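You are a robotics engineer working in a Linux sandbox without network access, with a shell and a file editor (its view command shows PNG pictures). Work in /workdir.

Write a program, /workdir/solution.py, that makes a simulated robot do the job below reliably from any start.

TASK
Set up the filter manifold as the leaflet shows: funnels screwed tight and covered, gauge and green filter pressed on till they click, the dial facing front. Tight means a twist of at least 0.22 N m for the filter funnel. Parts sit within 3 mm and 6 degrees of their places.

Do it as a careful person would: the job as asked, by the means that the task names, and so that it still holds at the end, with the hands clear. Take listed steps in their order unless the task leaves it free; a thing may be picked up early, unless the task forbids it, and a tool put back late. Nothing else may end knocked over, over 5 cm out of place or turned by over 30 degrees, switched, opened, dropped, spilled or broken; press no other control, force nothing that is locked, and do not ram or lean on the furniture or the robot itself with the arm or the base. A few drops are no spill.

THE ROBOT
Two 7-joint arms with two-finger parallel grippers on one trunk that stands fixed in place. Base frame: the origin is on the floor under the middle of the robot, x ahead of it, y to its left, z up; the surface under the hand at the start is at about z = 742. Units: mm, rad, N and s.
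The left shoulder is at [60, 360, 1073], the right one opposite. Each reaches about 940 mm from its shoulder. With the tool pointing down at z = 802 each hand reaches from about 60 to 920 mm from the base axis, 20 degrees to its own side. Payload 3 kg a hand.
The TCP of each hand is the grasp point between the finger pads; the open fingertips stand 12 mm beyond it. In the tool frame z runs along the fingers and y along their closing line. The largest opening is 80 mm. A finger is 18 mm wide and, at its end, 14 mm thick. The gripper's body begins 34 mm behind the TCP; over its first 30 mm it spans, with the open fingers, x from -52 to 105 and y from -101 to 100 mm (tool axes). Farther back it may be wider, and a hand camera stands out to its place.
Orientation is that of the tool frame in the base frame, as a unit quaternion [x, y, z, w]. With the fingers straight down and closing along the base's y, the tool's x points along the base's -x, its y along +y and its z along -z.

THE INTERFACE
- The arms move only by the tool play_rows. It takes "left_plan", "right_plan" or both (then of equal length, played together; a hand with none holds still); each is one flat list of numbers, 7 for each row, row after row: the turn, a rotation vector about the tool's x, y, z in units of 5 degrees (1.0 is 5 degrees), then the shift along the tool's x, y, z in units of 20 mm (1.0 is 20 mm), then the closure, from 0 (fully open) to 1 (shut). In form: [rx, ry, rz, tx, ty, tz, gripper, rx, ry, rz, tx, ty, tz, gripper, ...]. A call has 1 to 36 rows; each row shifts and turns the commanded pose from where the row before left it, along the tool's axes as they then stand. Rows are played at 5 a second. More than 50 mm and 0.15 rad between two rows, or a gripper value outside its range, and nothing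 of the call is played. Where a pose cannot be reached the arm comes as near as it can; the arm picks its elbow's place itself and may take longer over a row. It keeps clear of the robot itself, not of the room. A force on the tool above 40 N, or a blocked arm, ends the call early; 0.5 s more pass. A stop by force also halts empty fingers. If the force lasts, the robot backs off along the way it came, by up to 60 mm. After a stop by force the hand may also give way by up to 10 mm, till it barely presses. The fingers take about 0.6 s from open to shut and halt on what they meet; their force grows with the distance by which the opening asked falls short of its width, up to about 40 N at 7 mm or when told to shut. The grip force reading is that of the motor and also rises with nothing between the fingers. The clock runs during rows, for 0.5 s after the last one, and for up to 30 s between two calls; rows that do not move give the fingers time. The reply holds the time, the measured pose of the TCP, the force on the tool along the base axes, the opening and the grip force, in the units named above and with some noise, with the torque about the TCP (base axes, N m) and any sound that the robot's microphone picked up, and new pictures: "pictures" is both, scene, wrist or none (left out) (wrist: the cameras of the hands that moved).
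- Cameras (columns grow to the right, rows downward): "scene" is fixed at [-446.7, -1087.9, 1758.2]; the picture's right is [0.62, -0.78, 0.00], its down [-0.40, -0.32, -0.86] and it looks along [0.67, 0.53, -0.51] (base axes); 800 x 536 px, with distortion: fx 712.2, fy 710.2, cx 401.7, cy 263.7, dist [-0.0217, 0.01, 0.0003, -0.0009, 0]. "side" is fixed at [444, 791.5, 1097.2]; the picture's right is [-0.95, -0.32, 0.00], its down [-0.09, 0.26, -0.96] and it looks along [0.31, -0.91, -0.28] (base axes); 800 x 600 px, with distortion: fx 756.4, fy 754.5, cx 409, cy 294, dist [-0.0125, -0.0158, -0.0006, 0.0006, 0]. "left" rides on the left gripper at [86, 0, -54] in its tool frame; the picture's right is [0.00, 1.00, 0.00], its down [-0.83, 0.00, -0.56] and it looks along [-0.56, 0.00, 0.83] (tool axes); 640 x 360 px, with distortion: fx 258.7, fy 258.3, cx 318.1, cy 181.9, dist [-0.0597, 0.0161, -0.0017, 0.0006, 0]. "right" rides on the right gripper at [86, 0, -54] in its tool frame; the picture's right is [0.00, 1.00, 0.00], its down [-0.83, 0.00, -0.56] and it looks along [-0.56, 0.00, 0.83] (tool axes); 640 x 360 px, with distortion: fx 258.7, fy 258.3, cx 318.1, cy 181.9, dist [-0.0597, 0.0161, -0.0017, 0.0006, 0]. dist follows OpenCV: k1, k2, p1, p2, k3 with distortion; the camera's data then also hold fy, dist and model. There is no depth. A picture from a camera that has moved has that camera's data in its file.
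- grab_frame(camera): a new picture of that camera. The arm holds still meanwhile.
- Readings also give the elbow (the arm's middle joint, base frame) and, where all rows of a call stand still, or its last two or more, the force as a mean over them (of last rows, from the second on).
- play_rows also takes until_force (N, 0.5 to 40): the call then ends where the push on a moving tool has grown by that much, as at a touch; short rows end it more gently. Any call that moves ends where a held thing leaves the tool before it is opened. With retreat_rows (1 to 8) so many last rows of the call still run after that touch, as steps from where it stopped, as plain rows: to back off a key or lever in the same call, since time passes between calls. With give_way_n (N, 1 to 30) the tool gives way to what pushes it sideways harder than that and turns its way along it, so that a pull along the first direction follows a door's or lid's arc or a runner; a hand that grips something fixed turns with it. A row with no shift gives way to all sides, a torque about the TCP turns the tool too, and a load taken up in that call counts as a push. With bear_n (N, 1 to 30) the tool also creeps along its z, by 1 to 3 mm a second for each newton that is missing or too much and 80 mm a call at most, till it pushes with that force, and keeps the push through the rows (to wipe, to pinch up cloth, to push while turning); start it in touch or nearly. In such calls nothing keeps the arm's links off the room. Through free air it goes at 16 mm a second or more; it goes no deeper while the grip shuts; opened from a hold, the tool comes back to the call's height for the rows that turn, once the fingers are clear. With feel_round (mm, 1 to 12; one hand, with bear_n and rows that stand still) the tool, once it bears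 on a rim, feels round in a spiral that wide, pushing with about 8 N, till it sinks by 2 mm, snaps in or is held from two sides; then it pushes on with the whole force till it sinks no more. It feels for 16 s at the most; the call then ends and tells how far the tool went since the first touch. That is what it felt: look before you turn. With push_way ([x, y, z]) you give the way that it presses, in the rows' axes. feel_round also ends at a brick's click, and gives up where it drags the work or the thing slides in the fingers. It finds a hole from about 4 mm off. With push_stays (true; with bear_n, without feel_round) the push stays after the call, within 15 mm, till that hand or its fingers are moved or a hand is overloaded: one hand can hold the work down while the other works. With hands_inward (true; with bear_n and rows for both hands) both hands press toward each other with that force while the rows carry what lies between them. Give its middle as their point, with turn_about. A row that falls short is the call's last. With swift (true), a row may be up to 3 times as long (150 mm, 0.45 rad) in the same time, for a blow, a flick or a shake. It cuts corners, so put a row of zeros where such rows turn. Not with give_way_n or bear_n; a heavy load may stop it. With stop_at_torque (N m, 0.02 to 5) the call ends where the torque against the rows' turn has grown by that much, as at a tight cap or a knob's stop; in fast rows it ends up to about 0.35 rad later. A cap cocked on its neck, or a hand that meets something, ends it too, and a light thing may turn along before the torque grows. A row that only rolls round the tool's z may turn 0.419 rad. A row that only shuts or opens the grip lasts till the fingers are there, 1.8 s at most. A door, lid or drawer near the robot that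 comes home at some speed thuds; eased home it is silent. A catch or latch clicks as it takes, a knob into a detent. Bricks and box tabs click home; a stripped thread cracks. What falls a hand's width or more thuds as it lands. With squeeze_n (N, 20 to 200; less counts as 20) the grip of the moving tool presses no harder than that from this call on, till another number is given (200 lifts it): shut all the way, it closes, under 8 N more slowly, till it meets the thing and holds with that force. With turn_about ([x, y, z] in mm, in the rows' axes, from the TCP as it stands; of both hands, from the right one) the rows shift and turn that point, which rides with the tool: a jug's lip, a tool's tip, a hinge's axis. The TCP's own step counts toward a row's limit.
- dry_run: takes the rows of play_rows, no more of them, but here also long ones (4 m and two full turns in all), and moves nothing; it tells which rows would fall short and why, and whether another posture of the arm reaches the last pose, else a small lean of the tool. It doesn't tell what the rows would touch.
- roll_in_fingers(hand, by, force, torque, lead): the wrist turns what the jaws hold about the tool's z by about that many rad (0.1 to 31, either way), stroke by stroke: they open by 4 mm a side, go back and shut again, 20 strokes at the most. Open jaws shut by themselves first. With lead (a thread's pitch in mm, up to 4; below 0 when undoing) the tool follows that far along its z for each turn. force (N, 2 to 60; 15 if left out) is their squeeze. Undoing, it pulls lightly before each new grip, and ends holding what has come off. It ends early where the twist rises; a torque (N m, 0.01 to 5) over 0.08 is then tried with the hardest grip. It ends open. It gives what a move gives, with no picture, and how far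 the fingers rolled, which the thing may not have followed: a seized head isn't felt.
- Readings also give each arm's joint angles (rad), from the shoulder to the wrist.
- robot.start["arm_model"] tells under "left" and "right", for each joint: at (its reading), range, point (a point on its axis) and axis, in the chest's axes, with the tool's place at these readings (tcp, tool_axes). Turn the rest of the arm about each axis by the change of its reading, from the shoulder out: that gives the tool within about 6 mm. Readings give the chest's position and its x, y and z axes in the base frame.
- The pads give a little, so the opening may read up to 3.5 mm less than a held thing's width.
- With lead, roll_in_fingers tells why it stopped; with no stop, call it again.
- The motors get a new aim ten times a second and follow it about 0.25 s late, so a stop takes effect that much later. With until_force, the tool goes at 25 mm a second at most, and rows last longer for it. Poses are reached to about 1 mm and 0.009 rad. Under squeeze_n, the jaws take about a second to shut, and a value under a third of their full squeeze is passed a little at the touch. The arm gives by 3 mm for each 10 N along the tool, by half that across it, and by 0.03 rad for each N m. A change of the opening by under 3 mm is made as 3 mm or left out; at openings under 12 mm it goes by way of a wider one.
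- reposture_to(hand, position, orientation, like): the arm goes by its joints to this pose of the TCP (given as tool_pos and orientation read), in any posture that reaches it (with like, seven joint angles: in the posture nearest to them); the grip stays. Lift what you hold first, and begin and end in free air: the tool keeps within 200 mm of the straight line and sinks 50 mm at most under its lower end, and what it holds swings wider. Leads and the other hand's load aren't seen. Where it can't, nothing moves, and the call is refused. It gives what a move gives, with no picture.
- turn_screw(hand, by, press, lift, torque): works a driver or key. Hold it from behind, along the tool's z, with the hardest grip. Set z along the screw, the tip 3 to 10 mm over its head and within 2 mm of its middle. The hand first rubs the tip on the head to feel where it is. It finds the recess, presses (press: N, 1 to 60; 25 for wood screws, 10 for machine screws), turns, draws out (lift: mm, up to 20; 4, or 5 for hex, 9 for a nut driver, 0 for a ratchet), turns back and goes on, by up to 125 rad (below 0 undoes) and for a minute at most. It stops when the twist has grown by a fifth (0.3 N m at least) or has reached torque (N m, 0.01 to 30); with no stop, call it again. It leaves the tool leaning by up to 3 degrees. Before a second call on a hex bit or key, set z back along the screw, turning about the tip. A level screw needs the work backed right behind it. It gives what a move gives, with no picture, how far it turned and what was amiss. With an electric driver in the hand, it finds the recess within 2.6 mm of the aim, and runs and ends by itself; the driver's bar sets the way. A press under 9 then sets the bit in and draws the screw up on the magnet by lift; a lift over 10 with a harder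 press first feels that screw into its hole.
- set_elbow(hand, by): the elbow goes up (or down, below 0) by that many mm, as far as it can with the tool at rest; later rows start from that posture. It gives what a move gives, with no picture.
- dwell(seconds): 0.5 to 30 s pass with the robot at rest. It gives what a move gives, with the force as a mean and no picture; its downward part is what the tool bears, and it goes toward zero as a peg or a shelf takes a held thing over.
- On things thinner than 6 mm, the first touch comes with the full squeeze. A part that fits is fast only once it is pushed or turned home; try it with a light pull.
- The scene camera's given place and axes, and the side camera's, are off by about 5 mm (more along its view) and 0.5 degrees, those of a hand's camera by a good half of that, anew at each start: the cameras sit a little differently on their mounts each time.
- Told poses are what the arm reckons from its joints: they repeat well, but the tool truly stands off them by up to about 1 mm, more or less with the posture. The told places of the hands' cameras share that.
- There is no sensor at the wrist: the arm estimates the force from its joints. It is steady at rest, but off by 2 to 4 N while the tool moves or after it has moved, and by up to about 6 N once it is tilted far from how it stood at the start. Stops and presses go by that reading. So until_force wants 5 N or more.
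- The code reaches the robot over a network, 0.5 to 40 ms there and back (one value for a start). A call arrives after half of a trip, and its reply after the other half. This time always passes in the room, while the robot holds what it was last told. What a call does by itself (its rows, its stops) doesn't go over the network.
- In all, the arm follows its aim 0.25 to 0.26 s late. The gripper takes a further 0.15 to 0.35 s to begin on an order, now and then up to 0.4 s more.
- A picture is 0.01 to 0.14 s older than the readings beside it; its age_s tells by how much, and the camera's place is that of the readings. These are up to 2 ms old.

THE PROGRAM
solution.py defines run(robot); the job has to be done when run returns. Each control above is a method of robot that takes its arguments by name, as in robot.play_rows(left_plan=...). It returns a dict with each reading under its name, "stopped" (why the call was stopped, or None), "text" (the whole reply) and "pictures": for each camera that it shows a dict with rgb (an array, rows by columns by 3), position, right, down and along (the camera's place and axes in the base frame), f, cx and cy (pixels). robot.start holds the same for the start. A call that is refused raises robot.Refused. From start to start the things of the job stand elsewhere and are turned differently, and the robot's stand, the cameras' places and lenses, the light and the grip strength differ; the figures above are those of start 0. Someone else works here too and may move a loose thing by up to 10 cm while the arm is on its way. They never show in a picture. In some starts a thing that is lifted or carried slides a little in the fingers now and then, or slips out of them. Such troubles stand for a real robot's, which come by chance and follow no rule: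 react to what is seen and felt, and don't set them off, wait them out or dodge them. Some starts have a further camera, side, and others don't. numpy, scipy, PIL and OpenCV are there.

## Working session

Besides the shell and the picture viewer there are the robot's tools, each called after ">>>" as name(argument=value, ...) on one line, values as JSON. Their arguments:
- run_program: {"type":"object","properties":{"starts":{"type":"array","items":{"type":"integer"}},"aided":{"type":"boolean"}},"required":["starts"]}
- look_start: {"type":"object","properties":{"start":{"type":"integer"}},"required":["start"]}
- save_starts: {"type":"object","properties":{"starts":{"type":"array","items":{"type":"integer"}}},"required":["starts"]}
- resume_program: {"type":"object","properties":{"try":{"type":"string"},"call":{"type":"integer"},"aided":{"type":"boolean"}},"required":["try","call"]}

Start 0 reads:
clock: 0.0
left_tool_pos: [650.5, 237.5, 1023.0]
left_orientation: [0.0, 1.0, 0.0, 0.0]
left_ft_force: [0.0, 0.0, 0.0]
left_wrist_torque: [0.0, 0.0, 0.0]
left_opening: 79.9
left_grip_force: 0.0
left_joint angles: [0.127, 0.209, 0.082, 1.923, -0.021, 1.009, 0.22]
left_elbow: [204.1, 334.9, 1364.9]
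right_tool_pos: [546.2, -229.1, 1035.7]
right_orientation: [0.0, 1.0, 0.0, -0.001]
right_ft_force: [0.0, 0.0, 0.0]
right_wrist_torque: [0.0, 0.0, 0.0]
right_opening: 79.9
right_grip_force: 0.0
right_joint angles: [0.169, -0.091, 0.093, 2.271, 0.01, 0.962, 0.255]
right_elbow: [110.8, -343.9, 1394.9]
chest position: [-0.1, 0.1, 1072.9]
chest axes: [[1.0, 0.0001, 0.0], [-0.0001, 1.0, 0.0], [0.0, 0.0, 1.0]]
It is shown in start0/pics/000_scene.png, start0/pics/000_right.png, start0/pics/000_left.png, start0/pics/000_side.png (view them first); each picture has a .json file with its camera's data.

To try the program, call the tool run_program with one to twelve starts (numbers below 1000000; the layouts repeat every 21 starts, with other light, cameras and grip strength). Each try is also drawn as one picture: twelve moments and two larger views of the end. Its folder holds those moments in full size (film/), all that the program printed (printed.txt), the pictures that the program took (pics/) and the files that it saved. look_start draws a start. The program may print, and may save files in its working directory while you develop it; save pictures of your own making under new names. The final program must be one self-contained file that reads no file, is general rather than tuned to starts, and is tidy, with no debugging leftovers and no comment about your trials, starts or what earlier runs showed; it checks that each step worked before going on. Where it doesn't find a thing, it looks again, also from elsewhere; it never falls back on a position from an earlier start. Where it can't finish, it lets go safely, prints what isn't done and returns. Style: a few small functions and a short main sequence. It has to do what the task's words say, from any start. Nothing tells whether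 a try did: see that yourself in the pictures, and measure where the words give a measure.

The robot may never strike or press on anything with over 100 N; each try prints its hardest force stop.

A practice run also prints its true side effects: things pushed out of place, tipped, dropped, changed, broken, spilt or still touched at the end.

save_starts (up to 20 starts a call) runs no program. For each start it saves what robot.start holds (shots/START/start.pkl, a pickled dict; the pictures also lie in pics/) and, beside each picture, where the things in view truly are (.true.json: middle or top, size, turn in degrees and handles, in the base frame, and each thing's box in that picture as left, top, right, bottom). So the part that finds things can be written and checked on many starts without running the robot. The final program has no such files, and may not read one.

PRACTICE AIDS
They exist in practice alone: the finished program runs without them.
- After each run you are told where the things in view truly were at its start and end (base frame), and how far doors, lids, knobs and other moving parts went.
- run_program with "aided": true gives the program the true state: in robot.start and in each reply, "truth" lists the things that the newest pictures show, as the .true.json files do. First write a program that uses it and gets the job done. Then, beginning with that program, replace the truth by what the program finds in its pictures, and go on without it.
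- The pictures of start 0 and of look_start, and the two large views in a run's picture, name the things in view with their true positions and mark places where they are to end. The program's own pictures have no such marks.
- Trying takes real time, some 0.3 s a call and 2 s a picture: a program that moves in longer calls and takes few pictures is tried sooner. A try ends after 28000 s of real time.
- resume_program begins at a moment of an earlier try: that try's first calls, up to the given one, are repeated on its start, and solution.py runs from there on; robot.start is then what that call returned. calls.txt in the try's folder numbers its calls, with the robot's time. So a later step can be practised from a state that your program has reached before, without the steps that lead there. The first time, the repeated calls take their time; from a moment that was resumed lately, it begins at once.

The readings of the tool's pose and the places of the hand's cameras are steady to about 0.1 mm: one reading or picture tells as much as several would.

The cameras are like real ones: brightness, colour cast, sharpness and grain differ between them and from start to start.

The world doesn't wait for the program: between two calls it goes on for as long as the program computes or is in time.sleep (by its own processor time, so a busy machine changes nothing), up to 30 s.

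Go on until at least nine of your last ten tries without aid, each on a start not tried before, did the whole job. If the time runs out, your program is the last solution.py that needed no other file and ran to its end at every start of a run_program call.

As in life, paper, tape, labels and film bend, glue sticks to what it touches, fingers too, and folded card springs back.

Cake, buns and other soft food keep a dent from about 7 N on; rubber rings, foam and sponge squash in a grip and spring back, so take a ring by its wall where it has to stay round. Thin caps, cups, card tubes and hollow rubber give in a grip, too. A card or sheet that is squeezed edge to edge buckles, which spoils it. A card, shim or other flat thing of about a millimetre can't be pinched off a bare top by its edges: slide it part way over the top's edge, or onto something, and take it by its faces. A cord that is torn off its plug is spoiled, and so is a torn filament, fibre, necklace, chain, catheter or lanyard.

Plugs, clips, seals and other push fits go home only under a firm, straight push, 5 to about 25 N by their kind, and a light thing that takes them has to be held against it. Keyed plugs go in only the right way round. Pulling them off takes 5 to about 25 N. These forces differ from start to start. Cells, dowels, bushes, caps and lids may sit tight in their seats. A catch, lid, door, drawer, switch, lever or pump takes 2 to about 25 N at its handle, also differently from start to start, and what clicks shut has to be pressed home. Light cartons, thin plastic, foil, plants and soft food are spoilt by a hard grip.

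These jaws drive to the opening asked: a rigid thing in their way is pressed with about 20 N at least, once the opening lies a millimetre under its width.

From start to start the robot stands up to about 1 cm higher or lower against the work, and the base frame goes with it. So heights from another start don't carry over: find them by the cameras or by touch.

```bash
cd /workdir; ls -laR . | head -60; cat start0/pics/*.json; nproc; free -g
```

```text
.:
total 16
drwxr-xr-x  4 agent agent 4096 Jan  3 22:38 .
drwxr-xr-x 22 root  root  4096 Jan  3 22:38 ..
drwxr-xr-x  2 agent agent 4096 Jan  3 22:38 pics
drwxr-xr-x  3 agent agent 4096 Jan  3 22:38 start0

./pics:
total 8
drwxr-xr-x 2 agent agent 4096 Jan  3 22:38 .
drwxr-xr-x 4 agent agent 4096 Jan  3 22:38 ..

./start0:
total 12
drwxr-xr-x 3 agent agent 4096 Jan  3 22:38 .
drwxr-xr-x 4 agent agent 4096 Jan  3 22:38 ..
drwxr-xr-x 2 agent agent 4096 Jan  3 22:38 pics

./start0/pics:
total 1820
drwxr-xr-x 2 agent agent   4096 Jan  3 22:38 .
drwxr-xr-x 3 agent agent   4096 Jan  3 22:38 ..
-rw-r--r-- 1 agent agent    271 Jan  1  1970 000_left.json
-rw-r--r-- 1 agent agent 286403 Jan  1  1970 000_left.png
-rw-r--r-- 1 agent agent    273 Jan  1  1970 000_right.json
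-rw-r--r-- 1 agent agent 349418 Jan  1  1970 000_right.png
-rw-r--r-- 1 agent agent    276 Jan  1  1970 000_scene.json
-rw-r--r-- 1 agent agent 596747 Jan  1  1970 000_scene.png
-rw-r--r-- 1 agent agent    276 Jan  1  1970 000_side.json
-rw-r--r-- 1 agent agent 598135 Jan  1  1970 000_side.png
{"position": [564.9, 238.3, 1076.7], "right": [-0.0007, 1.0, -0.0001], "down": [0.827, 0.0006, 0.5623], "along": [0.5623, 0.0003, -0.827], "f": 258.7, "cx": 318.1, "cy": 181.9, "fy": 258.3, "dist": [-0.0597, 0.0161, -0.0017, 0.0006, 0], "model": "radial", "age_s": 0.042}{"position": [460.8, -228.9, 1088.5], "right": [-0.001, 1.0, -0.0007], "down": [0.8274, 0.0013, 0.5617], "along": [0.5617, -0.0001, -0.8274], "f": 258.7, "cx": 318.1, "cy": 181.9, "fy": 258.3, "dist": [-0.0597, 0.0161, -0.0017, 0.0006, 0], "model": "radial", "age_s": 0.04}{"position": [-446.7, -1087.9, 1758.2], "right": [0.6196, -0.7849, 0.0], "down": [-0.4015, -0.3169, -0.8593], "along": [0.6744, 0.5324, -0.5115], "f": 712.2, "cx": 401.7, "cy": 263.7, "fy": 710.2, "dist": [-0.0217, 0.01, 0.0003, -0.0009, 0], "model": "radial", "age_s": 0.065}{"position": [444.0, 791.5, 1097.2], "right": [-0.946, -0.3241, 0.0], "down": [-0.0893, 0.2606, -0.9613], "along": [0.3116, -0.9094, -0.2754], "f": 756.4, "cx": 409.0, "cy": 294.0, "fy": 754.5, "dist": [-0.0125, -0.0158, -0.0006, 0.0006, 0], "model": "radial", "age_s": 0.049}2
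               total        used        free      shared  buff/cache   available
Mem:               3           0           3           0           0           3
Swap:              0           0           0
```

View /workdir/start0/pics/000_scene.png

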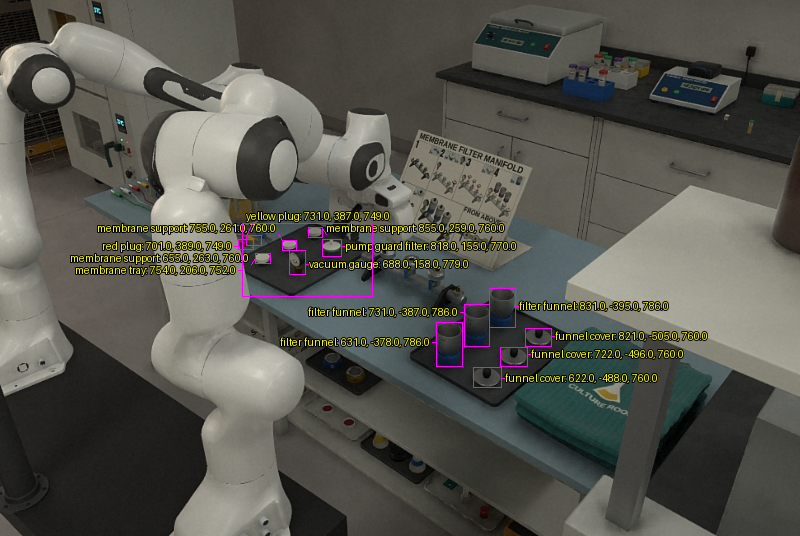

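View /workdir/start0/pics/000_right.png

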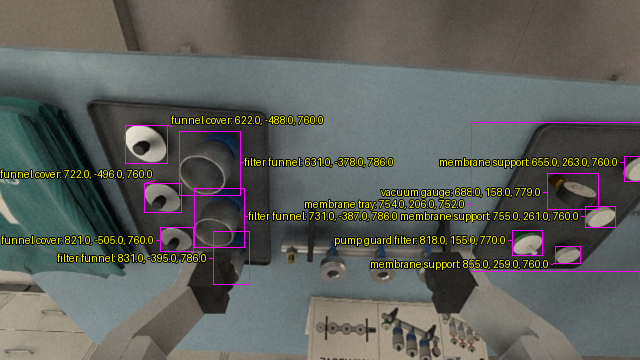

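View /workdir/start0/pics/000_left.png

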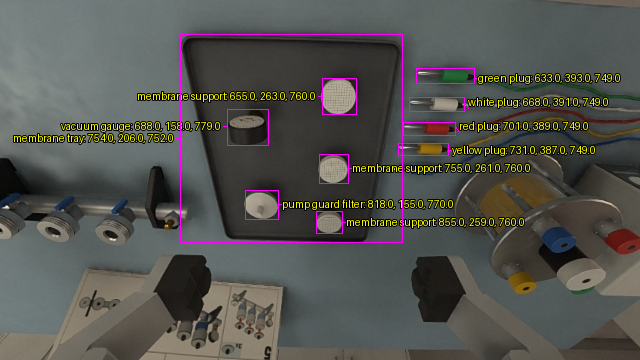

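View /workdir/start0/pics/000_side.png

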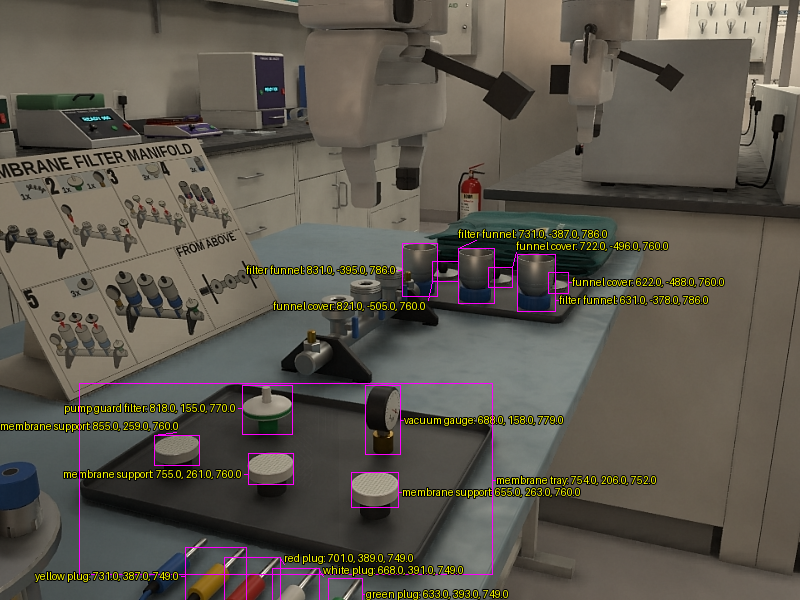

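>>> save_starts(starts=[0,1,2,3,4,5,6,7,8,9,10,11,12,13,14,15,16,17,18,19])

```text
shots/0: start.pkl, pics/000_scene.true.json, pics/000_right.true.json, pics/000_left.true.json, pics/000_side.true.json
shots/1: start.pkl, pics/000_scene.true.json, pics/000_right.true.json, pics/000_left.true.json, pics/000_side.true.json
shots/2: start.pkl, pics/000_scene.true.json, pics/000_right.true.json, pics/000_left.true.json, pics/000_side.true.json
shots/3: start.pkl, pics/000_scene.true.json, pics/000_right.true.json, pics/000_left.true.json, pics/000_side.true.json
shots/4: start.pkl, pics/000_scene.true.json, pics/000_right.true.json, pics/000_left.true.json, pics/000_side.true.json
shots/5: start.pkl, pics/000_scene.true.json, pics/000_right.true.json, pics/000_left.true.json, pics/000_side.true.json
shots/6: start.pkl, pics/000_scene.true.json, pics/000_right.true.json, pics/000_left.true.json, pics/000_side.true.json
shots/7: start.pkl, pics/000_scene.true.json, pics/000_right.true.json, pics/000_left.true.json, pics/000_side.true.json
shots/8: start.pkl, pics/000_scene.true.json, pics/000_right.true.json, pics/000_left.true.json, pics/000_side.true.json
shots/9: start.pkl, pics/000_scene.true.json, pics/000_right.true.json, pics/000_left.true.json, pics/000_side.true.json
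shots/10: start.pkl, pics/000_scene.true.json, pics/000_right.true.json, pics/000_left.true.json, pics/000_side.true.json
shots/11: start.pkl, pics/000_scene.true.json, pics/000_right.true.json, pics/000_left.true.json, pics/000_side.true.json
shots/12: start.pkl, pics/000_scene.true.json, pics/000_right.true.json, pics/000_left.true.json, pics/000_side.true.json
shots/13: start.pkl, pics/000_scene.true.json, pics/000_right.true.json, pics/000_left.true.json, pics/000_side.true.json
shots/14: start.pkl, pics/000_scene.true.json, pics/000_right.true.json, pics/000_left.true.json, pics/000_side.true.json
shots/15: start.pkl, pics/000_scene.true.json, pics/000_right.true.json, pics/000_left.true.json, pics/000_side.true.json
shots/16: start.pkl, pics/000_scene.true.json, pics/000_right.true.json, pics/000_left.true.json, pics/000_side.true.json
shots/17: start.pkl, pics/000_scene.true.json, pics/000_right.true.json, pics/000_left.true.json, pics/000_side.true.json
shots/18: start.pkl, pics/000_scene.true.json, pics/000_right.true.json, pics/000_left.true.json, pics/000_side.true.json
shots/19: start.pkl, pics/000_scene.true.json, pics/000_right.true.json, pics/000_left.true.json, pics/000_side.true.json
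```

```bash
cd /workdir; ls -R shots | head -40; cat shots/0/pics/*.true.json
```

```text
shots:
0
1
10
11
12
13
14
15
16
17
18
19
2
3
4
5
6
7
8
9

shots/0:
pics
start.pkl

shots/0/pics:
000_left.json
000_left.png
000_left.true.json
000_right.json
000_right.png
000_right.true.json
000_scene.json
000_scene.png
000_scene.true.json
000_side.json
000_side.png
000_side.true.json

{"time_s": 0.0, "things": [{"name": "membrane support", "centre": [655.0, 263.0, 760.0], "size": [40.0, 40.0, 26.0], "yaw": -91.0, "tilt": 0, "foot_top_z": [747.0, 773.0], "box": [322, 78, 356, 114]}, {"name": "funnel cover", "centre": [622.0, -488.0, 760.0], "size": [60.0, 60.0, 29.0], "yaw": -95.0, "tilt": 0, "foot_top_z": [746.0, 775.0]}, {"name": "membrane support", "centre": [755.0, 261.0, 760.0], "size": [40.0, 40.0, 26.0], "yaw": -91.0, "tilt": 0, "foot_top_z": [747.0, 773.0], "box": [319, 154, 348, 183]}, {"name": "funnel cover", "centre": [722.0, -496.0, 760.0], "size": [60.0, 60.0, 29.0], "yaw": -95.0, "tilt": 0, "foot_top_z": [746.0, 775.0]}, {"name": "membrane support", "centre": [855.0, 259.0, 760.0], "size": [40.0, 40.0, 26.0], "yaw": -91.0, "tilt": 0, "foot_top_z": [747.0, 773.0], "box": [316, 211, 342, 233]}, {"name": "funnel cover", "centre": [821.0, -505.0, 760.0], "size": [60.0, 60.0, 29.0], "yaw": -95.0, "tilt": 0, "foot_top_z": [746.0, 775.0]}, {"name": "filter funnel", "centre": [631.0, -378.0, 786.0], "size": [58.0, 58.0, 80.0], "yaw": -95.0, "tilt": 0, "foot_top_z": [746.0, 826.0]}, {"name": "filter funnel", "centre": [731.0, -387.0, 786.0], "size": [58.0, 58.0, 80.0], "yaw": -95.0, "tilt": 0, "foot_top_z": [746.0, 826.0]}, {"name": "filter funnel", "centre": [831.0, -395.0, 786.0], "size": [58.0, 58.0, 80.0], "yaw": -95.0, "tilt": 0, "foot_top_z": [746.0, 826.0]}, {"name":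 "vacuum gauge", "centre": [688.0, 158.0, 779.0], "size": [44.0, 20.0, 67.0], "yaw": -91.0, "tilt": 0, "foot_top_z": [746.0, 813.0], "box": [227, 109, 268, 145]}, {"name": "pump guard filter", "centre": [818.0, 155.0, 770.0], "size": [50.0, 50.0, 48.0], "yaw": -91.0, "tilt": 0, "foot_top_z": [746.0, 794.0], "box": [245, 190, 278, 219]}, {"name": "membrane tray", "centre": [754.0, 206.0, 752.0], "size": [250.0, 320.0, 21.0], "yaw": -91.0, "tilt": 0, "foot_top_z": [742.0, 763.0], "box": [180, 34, 402, 242]}, {"name": "white plug", "centre": [668.0, 391.0, 749.0], "size": [15.0, 15.0, 70.0], "yaw": -3.0, "tilt": 90, "foot_top_z": [741.0, 758.0], "box": [409, 97, 464, 111]}, {"name": "green plug", "centre": [633.0, 393.0, 749.0], "size": [15.0, 15.0, 70.0], "yaw": -3.0, "tilt": 90, "foot_top_z": [741.0, 758.0], "box": [416, 68, 474, 83]}, {"name": "red plug", "centre": [701.0, 389.0, 749.0], "size": [15.0, 15.0, 70.0], "yaw": -3.0, "tilt": 90, "foot_top_z": [741.0, 758.0], "box": [403, 122, 455, 135]}, {"name": "yellow plug", "centre": [731.0, 387.0, 749.0], "size": [15.0, 15.0, 70.0], "yaw": -3.0, "tilt": 90, "foot_top_z": [741.0, 758.0], "box": [398, 143, 448, 155]}]}{"time_s": 0.0, "things": [{"name": "membrane support", "centre": [655.0, 263.0, 760.0], "size": [40.0, 40.0, 26.0], "yaw": -91.0, "tilt": 0, "foot_top_z": [747.0, 773.0], "box": [624, 156, 644, 181]}, {"name": "funnel cover", "centre": [622.0, -488.0, 760.0], "size": [60.0, 60.0, 29.0], "yaw": -95.0, "tilt": 0, "foot_top_z": [746.0, 775.0], "box": [125, 125, 167, 163]}, {"name": "membrane support", "centre": [755.0, 261.0, 760.0], "size": [40.0, 40.0, 26.0], "yaw": -91.0, "tilt": 0, "foot_top_z": [747.0, 773.0], "box": [585, 206, 615, 227]}, {"name": "funnel cover", "centre": [722.0, -496.0, 760.0], "size": [60.0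, 60.0, 29.0], "yaw": -95.0, "tilt": 0, "foot_top_z": [746.0, 775.0], "box": [144, 183, 181, 212]}, {"name": "membrane support", "centre": [855.0, 259.0, 760.0], "size": [40.0, 40.0, 26.0], "yaw": -91.0, "tilt": 0, "foot_top_z": [747.0, 773.0], "box": [555, 246, 580, 263]}, {"name": "funnel cover", "centre": [821.0, -505.0, 760.0], "size": [60.0, 60.0, 29.0], "yaw": -95.0, "tilt": 0, "foot_top_z": [746.0, 775.0], "box": [160, 227, 193, 251]}, {"name": "filter funnel", "centre": [631.0, -378.0, 786.0], "size": [58.0, 58.0, 80.0], "yaw": -95.0, "tilt": 0, "foot_top_z": [746.0, 826.0], "box": [179, 131, 240, 195]}, {"name": "filter funnel", "centre": [731.0, -387.0, 786.0], "size": [58.0, 58.0, 80.0], "yaw": -95.0, "tilt": 0, "foot_top_z": [746.0, 826.0], "box": [194, 188, 244, 247]}, {"name": "filter funnel", "centre": [831.0, -395.0, 786.0], "size": [58.0, 58.0, 80.0], "yaw": -95.0, "tilt": 0, "foot_top_z": [746.0, 826.0], "box": [213, 231, 249, 284]}, {"name": "vacuum gauge", "centre": [688.0, 158.0, 779.0], "size": [44.0, 20.0, 67.0], "yaw": -91.0, "tilt": 0, "foot_top_z": [746.0, 813.0], "box": [547, 173, 598, 209]}, {"name": "pump guard filter", "centre": [818.0, 155.0, 770.0], "size": [50.0, 50.0, 48.0], "yaw": -91.0, "tilt": 0, "foot_top_z": [746.0, 794.0], "box": [512, 230, 542, 255]}, {"name": "membrane tray", "centre": [754.0, 206.0, 752.0], "size": [250.0, 320.0, 21.0], "yaw": -91.0, "tilt": 0, "foot_top_z": [742.0, 763.0], "box": [471, 122, 644, 271]}, {"name": "white plug", "centre": [668.0, 391.0, 749.0], "size": [15.0, 15.0, 70.0], "yaw": -3.0, "tilt": 90, "foot_top_z": [741.0, 758.0]}, {"name": "green plug", "centre": [633.0, 393.0, 749.0], "size": [15.0, 15.0, 70.0], "yaw": -3.0, "tilt": 90, "foot_top_z": [741.0, 758.0]}, {"name": "red plug", "centre": [701.0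, 389.0, 749.0], "size": [15.0, 15.0, 70.0], "yaw": -3.0, "tilt": 90, "foot_top_z": [741.0, 758.0]}, {"name": "yellow plug", "centre": [731.0, 387.0, 749.0], "size": [15.0, 15.0, 70.0], "yaw": -3.0, "tilt": 90, "foot_top_z": [741.0, 758.0]}]}{"time_s": 0.0, "things": [{"name": "membrane support", "centre": [655.0, 263.0, 760.0], "size": [40.0, 40.0, 26.0], "yaw": -91.0, "tilt": 0, "foot_top_z": [747.0, 773.0], "box": [255, 253, 270, 263]}, {"name": "funnel cover", "centre": [622.0, -488.0, 760.0], "size": [60.0, 60.0, 29.0], "yaw": -95.0, "tilt": 0, "foot_top_z": [746.0, 775.0], "box": [473, 367, 501, 387]}, {"name": "membrane support", "centre": [755.0, 261.0, 760.0], "size": [40.0, 40.0, 26.0], "yaw": -91.0, "tilt": 0, "foot_top_z": [747.0, 773.0], "box": [282, 240, 296, 250]}, {"name": "funnel cover", "centre": [722.0, -496.0, 760.0], "size": [60.0, 60.0, 29.0], "yaw": -95.0, "tilt": 0, "foot_top_z": [746.0, 775.0], "box": [500, 347, 527, 366]}, {"name": "membrane support", "centre": [855.0, 259.0, 760.0], "size": [40.0, 40.0, 26.0], "yaw": -91.0, "tilt": 0, "foot_top_z": [747.0, 773.0], "box": [308, 227, 322, 237]}, {"name": "funnel cover", "centre": [821.0, -505.0, 760.0], "size": [60.0, 60.0, 29.0], "yaw": -95.0, "tilt": 0, "foot_top_z": [746.0, 775.0], "box": [525, 328, 551, 346]}, {"name": "filter funnel", "centre": [631.0, -378.0, 786.0], "size": [58.0, 58.0, 80.0], "yaw": -95.0, "tilt": 0, "foot_top_z": [746.0, 826.0], "box": [436, 322, 462, 366]}, {"name": "filter funnel", "centre": [731.0, -387.0, 786.0], "size": [58.0, 58.0, 80.0], "yaw": -95.0, "tilt": 0, "foot_top_z": [746.0, 826.0], "box": [464, 304, 489, 346]}, {"name": "filter funnel", "centre": [831.0, -395.0, 786.0], "size": [58.0, 58.0, 80.0], "yaw": -95.0, "tilt": 0, "foot_top_z": [746.0, 826.0], "box":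 [489, 288, 515, 327]}, {"name": "vacuum gauge", "centre": [688.0, 158.0, 779.0], "size": [44.0, 20.0, 67.0], "yaw": -91.0, "tilt": 0, "foot_top_z": [746.0, 813.0], "box": [289, 250, 305, 274]}, {"name": "pump guard filter", "centre": [818.0, 155.0, 770.0], "size": [50.0, 50.0, 48.0], "yaw": -91.0, "tilt": 0, "foot_top_z": [746.0, 794.0], "box": [322, 239, 341, 256]}, {"name": "membrane tray", "centre": [754.0, 206.0, 752.0], "size": [250.0, 320.0, 21.0], "yaw": -91.0, "tilt": 0, "foot_top_z": [742.0, 763.0], "box": [242, 223, 372, 296]}, {"name": "white plug", "centre": [668.0, 391.0, 749.0], "size": [15.0, 15.0, 70.0], "yaw": -3.0, "tilt": 90, "foot_top_z": [741.0, 758.0]}, {"name": "green plug", "centre": [633.0, 393.0, 749.0], "size": [15.0, 15.0, 70.0], "yaw": -3.0, "tilt": 90, "foot_top_z": [741.0, 758.0]}, {"name": "red plug", "centre": [701.0, 389.0, 749.0], "size": [15.0, 15.0, 70.0], "yaw": -3.0, "tilt": 90, "foot_top_z": [741.0, 758.0], "box": [238, 239, 253, 249]}, {"name": "yellow plug", "centre": [731.0, 387.0, 749.0], "size": [15.0, 15.0, 70.0], "yaw": -3.0, "tilt": 90, "foot_top_z": [741.0, 758.0], "box": [246, 235, 261, 245]}]}{"time_s": 0.0, "things": [{"name": "membrane support", "centre": [655.0, 263.0, 760.0], "size": [40.0, 40.0, 26.0], "yaw": -91.0, "tilt": 0, "foot_top_z": [747.0, 773.0], "box": [351, 472, 398, 507]}, {"name": "funnel cover", "centre": [622.0, -488.0, 760.0], "size": [60.0, 60.0, 29.0], "yaw": -95.0, "tilt": 0, "foot_top_z": [746.0, 775.0], "box": [548, 272, 568, 293]}, {"name": "membrane support", "centre": [755.0, 261.0, 760.0], "size": [40.0, 40.0, 26.0], "yaw": -91.0, "tilt": 0, "foot_top_z": [747.0, 773.0], "box": [248, 453, 293, 484]}, {"name": "funnel cover", "centre": [722.0, -496.0, 760.0], "size": [60.0, 60.0, 29.0], "yaw":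 -95.0, "tilt": 0, "foot_top_z": [746.0, 775.0], "box": [488, 267, 512, 287]}, {"name": "membrane support", "centre": [855.0, 259.0, 760.0], "size": [40.0, 40.0, 26.0], "yaw": -91.0, "tilt": 0, "foot_top_z": [747.0, 773.0], "box": [154, 435, 199, 465]}, {"name": "funnel cover", "centre": [821.0, -505.0, 760.0], "size": [60.0, 60.0, 29.0], "yaw": -95.0, "tilt": 0, "foot_top_z": [746.0, 775.0], "box": [432, 261, 458, 281]}, {"name": "filter funnel", "centre": [631.0, -378.0, 786.0], "size": [58.0, 58.0, 80.0], "yaw": -95.0, "tilt": 0, "foot_top_z": [746.0, 826.0], "box": [517, 254, 555, 311]}, {"name": "filter funnel", "centre": [731.0, -387.0, 786.0], "size": [58.0, 58.0, 80.0], "yaw": -95.0, "tilt": 0, "foot_top_z": [746.0, 826.0], "box": [458, 248, 494, 303]}, {"name": "filter funnel", "centre": [831.0, -395.0, 786.0], "size": [58.0, 58.0, 80.0], "yaw": -95.0, "tilt": 0, "foot_top_z": [746.0, 826.0], "box": [402, 243, 437, 296]}, {"name": "vacuum gauge", "centre": [688.0, 158.0, 779.0], "size": [44.0, 20.0, 67.0], "yaw": -91.0, "tilt": 0, "foot_top_z": [746.0, 813.0], "box": [365, 385, 400, 454]}, {"name": "pump guard filter", "centre": [818.0, 155.0, 770.0], "size": [50.0, 50.0, 48.0], "yaw": -91.0, "tilt": 0, "foot_top_z": [746.0, 794.0], "box": [242, 385, 292, 434]}, {"name": "membrane tray", "centre": [754.0, 206.0, 752.0], "size": [250.0, 320.0, 21.0], "yaw": -91.0, "tilt": 0, "foot_top_z": [742.0, 763.0], "box": [79, 383, 492, 574]}, {"name": "white plug", "centre": [668.0, 391.0, 749.0], "size": [15.0, 15.0, 70.0], "yaw": -3.0, "tilt": 90, "foot_top_z": [741.0, 758.0], "box": [272, 568, 319, 606]}, {"name": "green plug", "centre": [633.0, 393.0, 749.0], "size": [15.0, 15.0, 70.0], "yaw": -3.0, "tilt": 90, "foot_top_z": [741.0, 758.0], "box": [328, 578, 362, 606]},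 {"name": "red plug", "centre": [701.0, 389.0, 749.0], "size": [15.0, 15.0, 70.0], "yaw": -3.0, "tilt": 90, "foot_top_z": [741.0, 758.0], "box": [224, 557, 280, 605]}, {"name": "yellow plug", "centre": [731.0, 387.0, 749.0], "size": [15.0, 15.0, 70.0], "yaw": -3.0, "tilt": 90, "foot_top_z": [741.0, 758.0], "box": [185, 547, 246, 605]}]}
```

>>> save_starts(starts=[20,21,22,23,24,25])

```text
shots/20: start.pkl, pics/000_scene.true.json, pics/000_right.true.json, pics/000_left.true.json, pics/000_side.true.json
shots/21: start.pkl, pics/000_scene.true.json, pics/000_right.true.json, pics/000_left.true.json, pics/000_side.true.json
shots/22: start.pkl, pics/000_scene.true.json, pics/000_right.true.json, pics/000_left.true.json, pics/000_side.true.json
shots/23: start.pkl, pics/000_scene.true.json, pics/000_right.true.json, pics/000_left.true.json, pics/000_side.true.json
shots/24: start.pkl, pics/000_scene.true.json, pics/000_right.true.json, pics/000_left.true.json, pics/000_side.true.json
shots/25: start.pkl, pics/000_scene.true.json, pics/000_right.true.json, pics/000_left.true.json, pics/000_side.true.json
```

```bash
cd /workdir; cat > /tmp/a.py <<'E'
import json,pickle,glob
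import numpy as np
for s in range(26):
    try: st=pickle.load(open(f'shots/{s}/start.pkl','rb'))
    except: continue
    th={}
    for f in glob.glob(f'shots/{s}/pics/*.true.json'):
        for t in json.load(open(f))['things']:
            th[(t['name'],tuple(t['centre']))]=t
    print('==',s,st['left_tool_pos'],st['right_tool_pos'],list(st['pictures']))
    d={}
    for (n,c),t in sorted(th.items()):
        d.setdefault(n,[]).append(t)
    for n,ts in d.items():
        if 'plug' in n: continue
        print('   ',n,ts[0]['size'],ts[0]['foot_top_z'],[ (tuple(int(x) for x in t['centre'][:2]),int(t['yaw'])) for t in ts])
print(st.keys()); print(st['text']); print(st['arm_model'])
E
python3 /tmp/a.py
```

```text
== 0 [650.5, 237.5, 1023.0] [546.2, -229.1, 1035.7] ['scene', 'right', 'left', 'side']
    filter funnel [58.0, 58.0, 80.0] [746.0, 826.0] [((631, -378), -95), ((731, -387), -95), ((831, -395), -95)]
    funnel cover [60.0, 60.0, 29.0] [746.0, 775.0] [((622, -488), -95), ((722, -496), -95), ((821, -505), -95)]
    membrane support [40.0, 40.0, 26.0] [747.0, 773.0] [((655, 263), -91), ((755, 261), -91), ((855, 259), -91)]
    membrane tray [250.0, 320.0, 21.0] [742.0, 763.0] [((754, 206), -91)]
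    pump guard filter [50.0, 50.0, 48.0] [746.0, 794.0] [((818, 155), -91)]
    vacuum gauge [44.0, 20.0, 67.0] [746.0, 813.0] [((688, 158), -91)]
== 1 [554.8, 234.5, 1113.4] [589.2, -277.4, 1055.2] ['scene', 'right', 'left', 'side']
    filter funnel [58.0, 58.0, 80.0] [735.0, 815.0] [((618, -403), -94), ((718, -410), -94), ((818, -417), -94)]
    filter manifold [344.0, 124.0, 90.0] [731.0, 821.0] [((796, -155), -94)]
    funnel cover [60.0, 60.0, 29.0] [735.0, 764.0] [((611, -513), -94), ((710, -520), -94), ((810, -527), -94)]
    funnel tray [250.0, 320.0, 14.0] [731.0, 745.0] [((714, -465), -94)]
    membrane support [40.0, 40.0, 26.0] [736.0, 762.0] [((649, 232), -93), ((749, 227), -93), ((849, 221), -93)]
    pump guard filter [50.0, 50.0, 48.0] [735.0, 783.0] [((808, 118), -93)]
    vacuum gauge [44.0, 20.0, 67.0] [735.0, 802.0] [((678, 125), -93)]
== 2 [544.6, 166.3, 1056.4] [445.7, -291.4, 1121.1] ['scene', 'right', 'left', 'side']
    filter funnel [58.0, 58.0, 80.0] [746.0, 826.0] [((625, -446), -96), ((724, -457), -96), ((823, -467), -96)]
    funnel cover [60.0, 60.0, 29.0] [746.0, 775.0] [((613, -556), -96), ((712, -566), -96), ((812, -577), -96)]
    membrane support [40.0, 40.0, 26.0] [747.0, 773.0] [((653, 191), -95), ((753, 183), -95), ((852, 174), -95)]
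    membrane tray [250.0, 320.0, 21.0] [742.0, 763.0] [((748, 128), -95)]
    pump guard filter [50.0, 50.0, 48.0] [746.0, 794.0] [((809, 73), -95)]
    vacuum gauge [44.0, 20.0, 67.0] [746.0, 813.0] [((679, 84), -95)]
== 3 [624.9, 310.8, 1062.3] [587.0, -204.8, 1050.6] ['scene', 'right', 'left', 'side']
    filter funnel [58.0, 58.0, 80.0] [744.0, 824.0] [((635, -400), -94), ((734, -407), -94), ((834, -415), -94)]
    funnel cover [60.0, 60.0, 29.0] [744.0, 773.0] [((627, -510), -94), ((726, -517), -94), ((826, -524), -94)]
    membrane support [40.0, 40.0, 26.0] [745.0, 771.0] [((631, 238), -95), ((730, 228), -95), ((830, 219), -95)]
    pump guard filter [50.0, 50.0, 48.0] [744.0, 792.0] [((785, 118), -95)]
    vacuum gauge [44.0, 20.0, 67.0] [744.0, 811.0] [((656, 130), -95)]
== 4 [467.7, 292.5, 1081.9] [660.5, -170.7, 1018.0] ['scene', 'right', 'left', 'side']
    filter funnel [58.0, 58.0, 80.0] [736.0, 816.0] [((626, -340), -88), ((726, -336), -88), ((826, -333), -88)]
    filter manifold [344.0, 124.0, 90.0] [732.0, 822.0] [((819, -72), -89)]
    funnel cover [60.0, 60.0, 29.0] [736.0, 765.0] [((631, -450), -88), ((730, -446), -88), ((830, -442), -88)]
    funnel tray [250.0, 320.0, 14.0] [732.0, 746.0] [((728, -391), -88)]
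    membrane support [40.0, 40.0, 26.0] [737.0, 763.0] [((608, 294), -89), ((708, 295), -89), ((808, 297), -89)]
    pump guard filter [50.0, 50.0, 48.0] [736.0, 784.0] [((775, 191), -89)]
    vacuum gauge [44.0, 20.0, 67.0] [736.0, 803.0] [((645, 189), -89)]
== 5 [595.7, 238.4, 1031.2] [556.6, -206.7, 1086.5] ['scene', 'right', 'left', 'side']
    filter funnel [58.0, 58.0, 80.0] [742.0, 822.0] [((647, -384), -92), ((747, -388), -92), ((847, -392), -92)]
    funnel cover [60.0, 60.0, 29.0] [742.0, 771.0] [((643, -494), -92), ((743, -498), -92), ((843, -502), -92)]
    membrane support [40.0, 40.0, 26.0] [743.0, 769.0] [((663, 263), -90), ((763, 262), -90), ((863, 262), -90)]
    membrane tray [250.0, 320.0, 21.0] [738.0, 759.0] [((763, 207), -90)]
    pump guard filter [50.0, 50.0, 48.0] [742.0, 790.0] [((828, 157), -90)]
    vacuum gauge [44.0, 20.0, 67.0] [742.0, 809.0] [((698, 158), -90)]
== 6 [520.1, 270.1, 1013.0] [639.5, -256.9, 1032.2] ['scene', 'right', 'left', 'side']
    filter funnel [58.0, 58.0, 80.0] [735.0, 815.0] [((647, -329), -87), ((747, -324), -87), ((847, -320), -87)]
    funnel cover [60.0, 60.0, 29.0] [735.0, 764.0] [((652, -439), -87), ((752, -434), -87), ((852, -430), -87)]
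    funnel tray [250.0, 320.0, 14.0] [731.0, 745.0] [((749, -379), -87)]
    membrane support [40.0, 40.0, 26.0] [736.0, 762.0] [((612, 303), -86), ((711, 310), -86), ((811, 318), -86)]
    membrane tray [250.0, 320.0, 21.0] [731.0, 752.0] [((716, 255), -86)]
    pump guard filter [50.0, 50.0, 48.0] [735.0, 783.0] [((784, 211), -86)]
    vacuum gauge [44.0, 20.0, 67.0] [735.0, 802.0] [((655, 201), -86)]
== 7 [615.2, 303.4, 1118.1] [658.4, -225.2, 1008.7] ['scene', 'right', 'left', 'side']
    filter funnel [58.0, 58.0, 80.0] [739.0, 819.0] [((653, -388), -93), ((753, -392), -93), ((853, -397), -93)]
    filter manifold [344.0, 124.0, 90.0] [735.0, 825.0] [((825, -135), -93)]
    funnel cover [60.0, 60.0, 29.0] [739.0, 768.0] [((648, -498), -93), ((748, -502), -93), ((848, -507), -93)]
    funnel tray [250.0, 320.0, 14.0] [735.0, 749.0] [((751, -447), -93)]
    membrane support [40.0, 40.0, 26.0] [740.0, 766.0] [((651, 259), -96), ((750, 248), -96), ((849, 237), -96)]
    pump guard filter [50.0, 50.0, 48.0] [739.0, 787.0] [((803, 136), -96)]
    vacuum gauge [44.0, 20.0, 67.0] [739.0, 806.0] [((674, 151), -96)]
== 8 [599.2, 274.6, 1092.6] [608.3, -235.7, 1042.5] ['scene', 'right', 'left', 'side']
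    filter funnel [58.0, 58.0, 80.0] [744.0, 824.0] [((644, -352), -89), ((744, -351), -89), ((844, -350), -89)]
    filter manifold [344.0, 124.0, 90.0] [740.0, 830.0] [((824, -86), -88)]
    funnel cover [60.0, 60.0, 29.0] [744.0, 773.0] [((645, -462), -89), ((745, -461), -89), ((845, -460), -89)]
    funnel tray [250.0, 320.0, 14.0] [740.0, 754.0] [((745, -406), -89)]
    membrane support [40.0, 40.0, 26.0] [745.0, 771.0] [((651, 291), -90), ((751, 292), -90), ((851, 292), -90)]
    pump guard filter [50.0, 50.0, 48.0] [744.0, 792.0] [((817, 187), -90)]
    vacuum gauge [44.0, 20.0, 67.0] [744.0, 811.0] [((687, 187), -90)]
== 9 [568.5, 311.2, 1096.1] [649.1, -198.0, 1065.6] ['scene', 'right', 'left', 'side']
    filter funnel [58.0, 58.0, 80.0] [744.0, 824.0] [((648, -370), -91), ((748, -372), -91), ((848, -374), -91)]
    filter manifold [344.0, 124.0, 90.0] [740.0, 830.0] [((813, -114), -91)]
    funnel cover [60.0, 60.0, 29.0] [744.0, 773.0] [((645, -480), -91), ((745, -482), -91), ((845, -484), -91)]
    membrane support [40.0, 40.0, 26.0] [745.0, 771.0] [((662, 272), -92), ((762, 269), -92), ((862, 265), -92)]
    pump guard filter [50.0, 50.0, 48.0] [744.0, 792.0] [((823, 162), -92)]
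    vacuum gauge [44.0, 20.0, 67.0] [744.0, 811.0] [((693, 166), -92)]
== 10 [571.7, 266.0, 1042.6] [530.5, -308.4, 1017.2] ['scene', 'right', 'left', 'side']
    filter funnel [58.0, 58.0, 80.0] [738.0, 818.0] [((609, -397), -96), ((709, -408), -96), ((808, -419), -96)]
    funnel cover [60.0, 60.0, 29.0] [738.0, 767.0] [((597, -506), -96), ((696, -517), -96), ((796, -528), -96)]
    funnel tray [250.0, 320.0, 14.0] [734.0, 748.0] [((703, -463), -96)]
    membrane support [40.0, 40.0, 26.0] [739.0, 765.0] [((663, 245), -97), ((763, 233), -97), ((862, 220), -97)]
    pump guard filter [50.0, 50.0, 48.0] [738.0, 786.0] [((814, 120), -97)]
    vacuum gauge [44.0, 20.0, 67.0] [738.0, 805.0] [((685, 137), -97)]
== 11 [625.0, 301.5, 1027.3] [493.3, -179.6, 1046.2] ['scene', 'right', 'left', 'side']
    filter funnel [58.0, 58.0, 80.0] [750.0, 830.0] [((632, -370), -91), ((732, -371), -91), ((832, -373), -91)]
    funnel cover [60.0, 60.0, 29.0] [750.0, 779.0] [((630, -480), -91), ((730, -481), -91), ((830, -483), -91)]
    membrane support [40.0, 40.0, 26.0] [751.0, 777.0] [((648, 280), -94), ((747, 272), -94), ((847, 265), -94)]
    membrane tray [250.0, 320.0, 21.0] [746.0, 767.0] [((743, 218), -94)]
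    pump guard filter [50.0, 50.0, 48.0] [750.0, 798.0] [((805, 163), -94)]
    vacuum gauge [44.0, 20.0, 67.0] [750.0, 817.0] [((675, 172), -94)]
== 12 [489.4, 240.2, 1027.2] [523.7, -130.4, 1030.7] ['scene', 'right', 'left', 'side']
    filter funnel [58.0, 58.0, 80.0] [747.0, 827.0] [((656, -325), -88), ((756, -322), -88), ((856, -319), -88)]
    filter manifold [344.0, 124.0, 90.0] [743.0, 833.0] [((809, -61), -88)]
    funnel cover [60.0, 60.0, 29.0] [747.0, 776.0] [((659, -435), -88), ((759, -432), -88), ((859, -429), -88)]
    membrane support [40.0, 40.0, 26.0] [748.0, 774.0] [((634, 321), -92), ((734, 318), -92), ((834, 314), -92)]
    membrane tray [250.0, 320.0, 21.0] [743.0, 764.0] [((732, 263), -92)]
    pump guard filter [50.0, 50.0, 48.0] [747.0, 795.0] [((795, 211), -92)]
    vacuum gauge [44.0, 20.0, 67.0] [747.0, 814.0] [((665, 215), -92)]
== 13 [567.6, 245.4, 1056.9] [535.7, -187.5, 1046.9] ['scene', 'right', 'left', 'side']
    filter funnel [58.0, 58.0, 80.0] [752.0, 832.0] [((647, -356), -89), ((747, -354), -89), ((847, -351), -89)]
    funnel cover [60.0, 60.0, 29.0] [752.0, 781.0] [((650, -466), -89), ((750, -464), -89), ((850, -461), -89)]
    membrane support [40.0, 40.0, 26.0] [753.0, 779.0] [((629, 275), -90), ((729, 276), -90), ((829, 276), -90)]
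    membrane tray [250.0, 320.0, 21.0] [748.0, 769.0] [((730, 221), -90)]
    pump guard filter [50.0, 50.0, 48.0] [752.0, 800.0] [((795, 171), -90)]
    vacuum gauge [44.0, 20.0, 67.0] [752.0, 819.0] [((665, 170), -90)]
== 14 [490.4, 163.2, 1011.3] [551.7, -246.7, 1055.4] ['scene', 'right', 'left', 'side']
    filter funnel [58.0, 58.0, 80.0] [736.0, 816.0] [((598, -391), -94), ((698, -398), -94), ((798, -404), -94)]
    filter manifold [344.0, 124.0, 90.0] [732.0, 822.0] [((811, -140), -93)]
    funnel cover [60.0, 60.0, 29.0] [736.0, 765.0] [((591, -501), -94), ((691, -507), -94), ((791, -514), -94)]
    membrane support [40.0, 40.0, 26.0] [737.0, 763.0] [((658, 236), -93), ((757, 231), -93), ((857, 225), -93)]
    membrane tray [250.0, 320.0, 21.0] [732.0, 753.0] [((754, 176), -93)]
    pump guard filter [50.0, 50.0, 48.0] [736.0, 784.0] [((817, 122), -93)]
    vacuum gauge [44.0, 20.0, 67.0] [736.0, 803.0] [((687, 130), -93)]
== 15 [480.1, 203.9, 1091.8] [548.2, -135.2, 1021.4] ['scene', 'right', 'left', 'side']
    filter funnel [58.0, 58.0, 80.0] [748.0, 828.0] [((665, -345), -88), ((765, -341), -88), ((865, -338), -88)]
    filter manifold [344.0, 124.0, 90.0] [744.0, 834.0] [((833, -72), -87)]
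    funnel cover [60.0, 60.0, 29.0] [748.0, 777.0] [((669, -455), -88), ((769, -451), -88), ((869, -448), -88)]
    funnel tray [250.0, 320.0, 14.0] [744.0, 758.0] [((767, -396), -88)]
    membrane support [40.0, 40.0, 26.0] [749.0, 775.0] [((647, 302), -88), ((747, 306), -88), ((847, 310), -88)]
    membrane tray [250.0, 320.0, 21.0] [744.0, 765.0] [((749, 251), -88)]
    pump guard filter [50.0, 50.0, 48.0] [748.0, 796.0] [((816, 204), -88)]
    vacuum gauge [44.0, 20.0, 67.0] [748.0, 815.0] [((686, 199), -88)]
== 16 [450.9, 270.7, 1064.5] [600.3, -276.2, 1028.6] ['scene', 'right', 'left', 'side']
    filter funnel [58.0, 58.0, 80.0] [737.0, 817.0] [((661, -349), -89), ((761, -347), -89), ((861, -344), -89)]
    filter manifold [344.0, 124.0, 90.0] [733.0, 823.0] [((815, -85), -89)]
    funnel cover [60.0, 60.0, 29.0] [737.0, 766.0] [((663, -459), -89), ((763, -456), -89), ((863, -454), -89)]
    funnel tray [250.0, 320.0, 14.0] [733.0, 747.0] [((762, -401), -89)]
    membrane support [40.0, 40.0, 26.0] [738.0, 764.0] [((611, 296), -93), ((711, 291), -93), ((811, 286), -93)]
    pump guard filter [50.0, 50.0, 48.0] [737.0, 785.0] [((771, 183), -93)]
    vacuum gauge [44.0, 20.0, 67.0] [737.0, 804.0] [((641, 189), -93)]
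== 17 [475.6, 263.8, 1089.8] [586.0, -225.5, 1125.7] ['scene', 'right', 'left', 'side']
    filter funnel [58.0, 58.0, 80.0] [751.0, 831.0] [((648, -343), -90), ((748, -342), -90), ((848, -342), -90)]
    filter manifold [344.0, 124.0, 90.0] [747.0, 837.0] [((807, -82), -90)]
    funnel cover [60.0, 60.0, 29.0] [751.0, 780.0] [((648, -453), -90), ((748, -452), -90), ((848, -452), -90)]
    membrane support [40.0, 40.0, 26.0] [752.0, 778.0] [((632, 292), -89), ((732, 294), -89), ((832, 296), -89)]
    membrane tray [250.0, 320.0, 21.0] [747.0, 768.0] [((733, 239), -89)]
    pump guard filter [50.0, 50.0, 48.0] [751.0, 799.0] [((799, 190), -89)]
    vacuum gauge [44.0, 20.0, 67.0] [751.0, 818.0] [((669, 188), -89)]
== 18 [504.1, 269.8, 1031.9] [492.2, -239.8, 1090.7] ['scene', 'right', 'left', 'side']
    filter funnel [58.0, 58.0, 80.0] [749.0, 829.0] [((638, -372), -92), ((738, -375), -92), ((838, -378), -92)]
    funnel cover [60.0, 60.0, 29.0] [749.0, 778.0] [((635, -482), -92), ((735, -485), -92), ((835, -488), -92)]
    membrane support [40.0, 40.0, 26.0] [750.0, 776.0] [((637, 273), -93), ((737, 267), -93), ((837, 262), -93)]
    membrane tray [250.0, 320.0, 21.0] [745.0, 766.0] [((734, 212), -93)]
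    pump guard filter [50.0, 50.0, 48.0] [749.0, 797.0] [((796, 159), -93)]
    vacuum gauge [44.0, 20.0, 67.0] [749.0, 816.0] [((666, 166), -93)]
== 19 [609.6, 342.6, 1108.5] [557.1, -209.4, 1097.7] ['scene', 'right', 'left', 'side']
    filter funnel [58.0, 58.0, 80.0] [736.0, 816.0] [((661, -356), -89), ((761, -354), -89), ((861, -353), -89)]
    funnel cover [60.0, 60.0, 29.0] [736.0, 765.0] [((663, -466), -89), ((763, -464), -89), ((863, -463), -89)]
    membrane support [40.0, 40.0, 26.0] [737.0, 763.0] [((645, 291), -92), ((744, 289), -92), ((844, 286), -92)]
    pump guard filter [50.0, 50.0, 48.0] [736.0, 784.0] [((807, 182), -92)]
    vacuum gauge [44.0, 20.0, 67.0] [736.0, 803.0] [((677, 186), -92)]
== 20 [613.8, 331.9, 1102.4] [524.9, -208.2, 1076.2] ['scene', 'right', 'left', 'side']
    filter funnel [58.0, 58.0, 80.0] [750.0, 830.0] [((657, -358), -91), ((757, -360), -91), ((857, -361), -91)]
    funnel cover [60.0, 60.0, 29.0] [750.0, 779.0] [((655, -468), -91), ((755, -470), -91), ((855, -471), -91)]
    membrane support [40.0, 40.0, 26.0] [751.0, 777.0] [((667, 272), -91), ((767, 270), -91), ((867, 269), -91)]
    pump guard filter [50.0, 50.0, 48.0] [750.0, 798.0] [((831, 164), -91)]
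    vacuum gauge [44.0, 20.0, 67.0] [750.0, 817.0] [((701, 166), -91)]
== 21 [592.8, 196.5, 1058.4] [544.3, -267.9, 1041.3] ['scene', 'right', 'left', 'side']
    filter funnel [58.0, 58.0, 80.0] [735.0, 815.0] [((631, -378), -95), ((731, -387), -95), ((831, -395), -95)]
    funnel cover [60.0, 60.0, 29.0] [735.0, 764.0] [((622, -488), -95), ((722, -496), -95), ((821, -505), -95)]
    funnel tray [250.0, 320.0, 14.0] [731.0, 745.0] [((726, -442), -95)]
    membrane support [40.0, 40.0, 26.0] [736.0, 762.0] [((655, 263), -91), ((755, 261), -91), ((855, 259), -91)]
    membrane tray [250.0, 320.0, 21.0] [731.0, 752.0] [((754, 206), -91)]
    pump guard filter [50.0, 50.0, 48.0] [735.0, 783.0] [((818, 155), -91)]
    vacuum gauge [44.0, 20.0, 67.0] [735.0, 802.0] [((688, 158), -91)]
== 22 [572.1, 159.0, 1073.6] [625.5, -307.9, 1049.6] ['scene', 'right', 'left', 'side']
    filter funnel [58.0, 58.0, 80.0] [748.0, 828.0] [((618, -403), -94), ((718, -410), -94), ((818, -417), -94)]
    filter manifold [344.0, 124.0, 90.0] [744.0, 834.0] [((796, -155), -94)]
    funnel cover [60.0, 60.0, 29.0] [748.0, 777.0] [((611, -513), -94), ((710, -520), -94), ((810, -527), -94)]
    funnel tray [250.0, 320.0, 14.0] [744.0, 758.0] [((714, -465), -94)]
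    membrane support [40.0, 40.0, 26.0] [749.0, 775.0] [((649, 232), -93), ((749, 227), -93), ((849, 221), -93)]
    membrane tray [250.0, 320.0, 21.0] [744.0, 765.0] [((746, 172), -93)]
    pump guard filter [50.0, 50.0, 48.0] [748.0, 796.0] [((808, 118), -93)]
    vacuum gauge [44.0, 20.0, 67.0] [748.0, 815.0] [((678, 125), -93)]
== 23 [607.0, 172.5, 1024.8] [483.6, -222.7, 1060.9] ['scene', 'right', 'left', 'side']
    filter funnel [58.0, 58.0, 80.0] [737.0, 817.0] [((625, -446), -96), ((724, -457), -96), ((823, -467), -96)]
    funnel cover [60.0, 60.0, 29.0] [737.0, 766.0] [((613, -556), -96), ((712, -566), -96), ((812, -577), -96)]
    membrane support [40.0, 40.0, 26.0] [738.0, 764.0] [((653, 191), -95), ((753, 183), -95), ((852, 174), -95)]
    membrane tray [250.0, 320.0, 21.0] [733.0, 754.0] [((748, 128), -95)]
    pump guard filter [50.0, 50.0, 48.0] [737.0, 785.0] [((809, 73), -95)]
    vacuum gauge [44.0, 20.0, 67.0] [737.0, 804.0] [((679, 84), -95)]
== 24 [477.3, 226.9, 1126.9] [358.1, -655.7, 1024.3] ['scene', 'right', 'left', 'side']
    filter funnel [58.0, 58.0, 80.0] [753.0, 833.0] [((634, -400), -94), ((734, -407), -94), ((834, -415), -94)]
    folded teal t-shirt [286.0, 372.0, 20.0] [769.0, 789.0] [((716, -757), -92)]
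    funnel cover [60.0, 60.0, 29.0] [753.0, 782.0] [((626, -510), -94), ((726, -517), -94), ((826, -525), -94)]
    membrane support [40.0, 40.0, 26.0] [754.0, 780.0] [((631, 237), -95), ((730, 228), -95), ((830, 219), -95)]
    pump guard filter [50.0, 50.0, 48.0] [753.0, 801.0] [((785, 118), -95)]Traceback (most recent call last):
  File "/tmp/a.py", line 16, in <module>
    print('   ',n,ts[0]['size'],ts[0]['foot_top_z'],[ (tuple(int(x) for x in t['centre'][:2]),int(t['yaw'])) for t in ts])
                  ~~~~~^^^^^^^^
KeyError: 'size'
```

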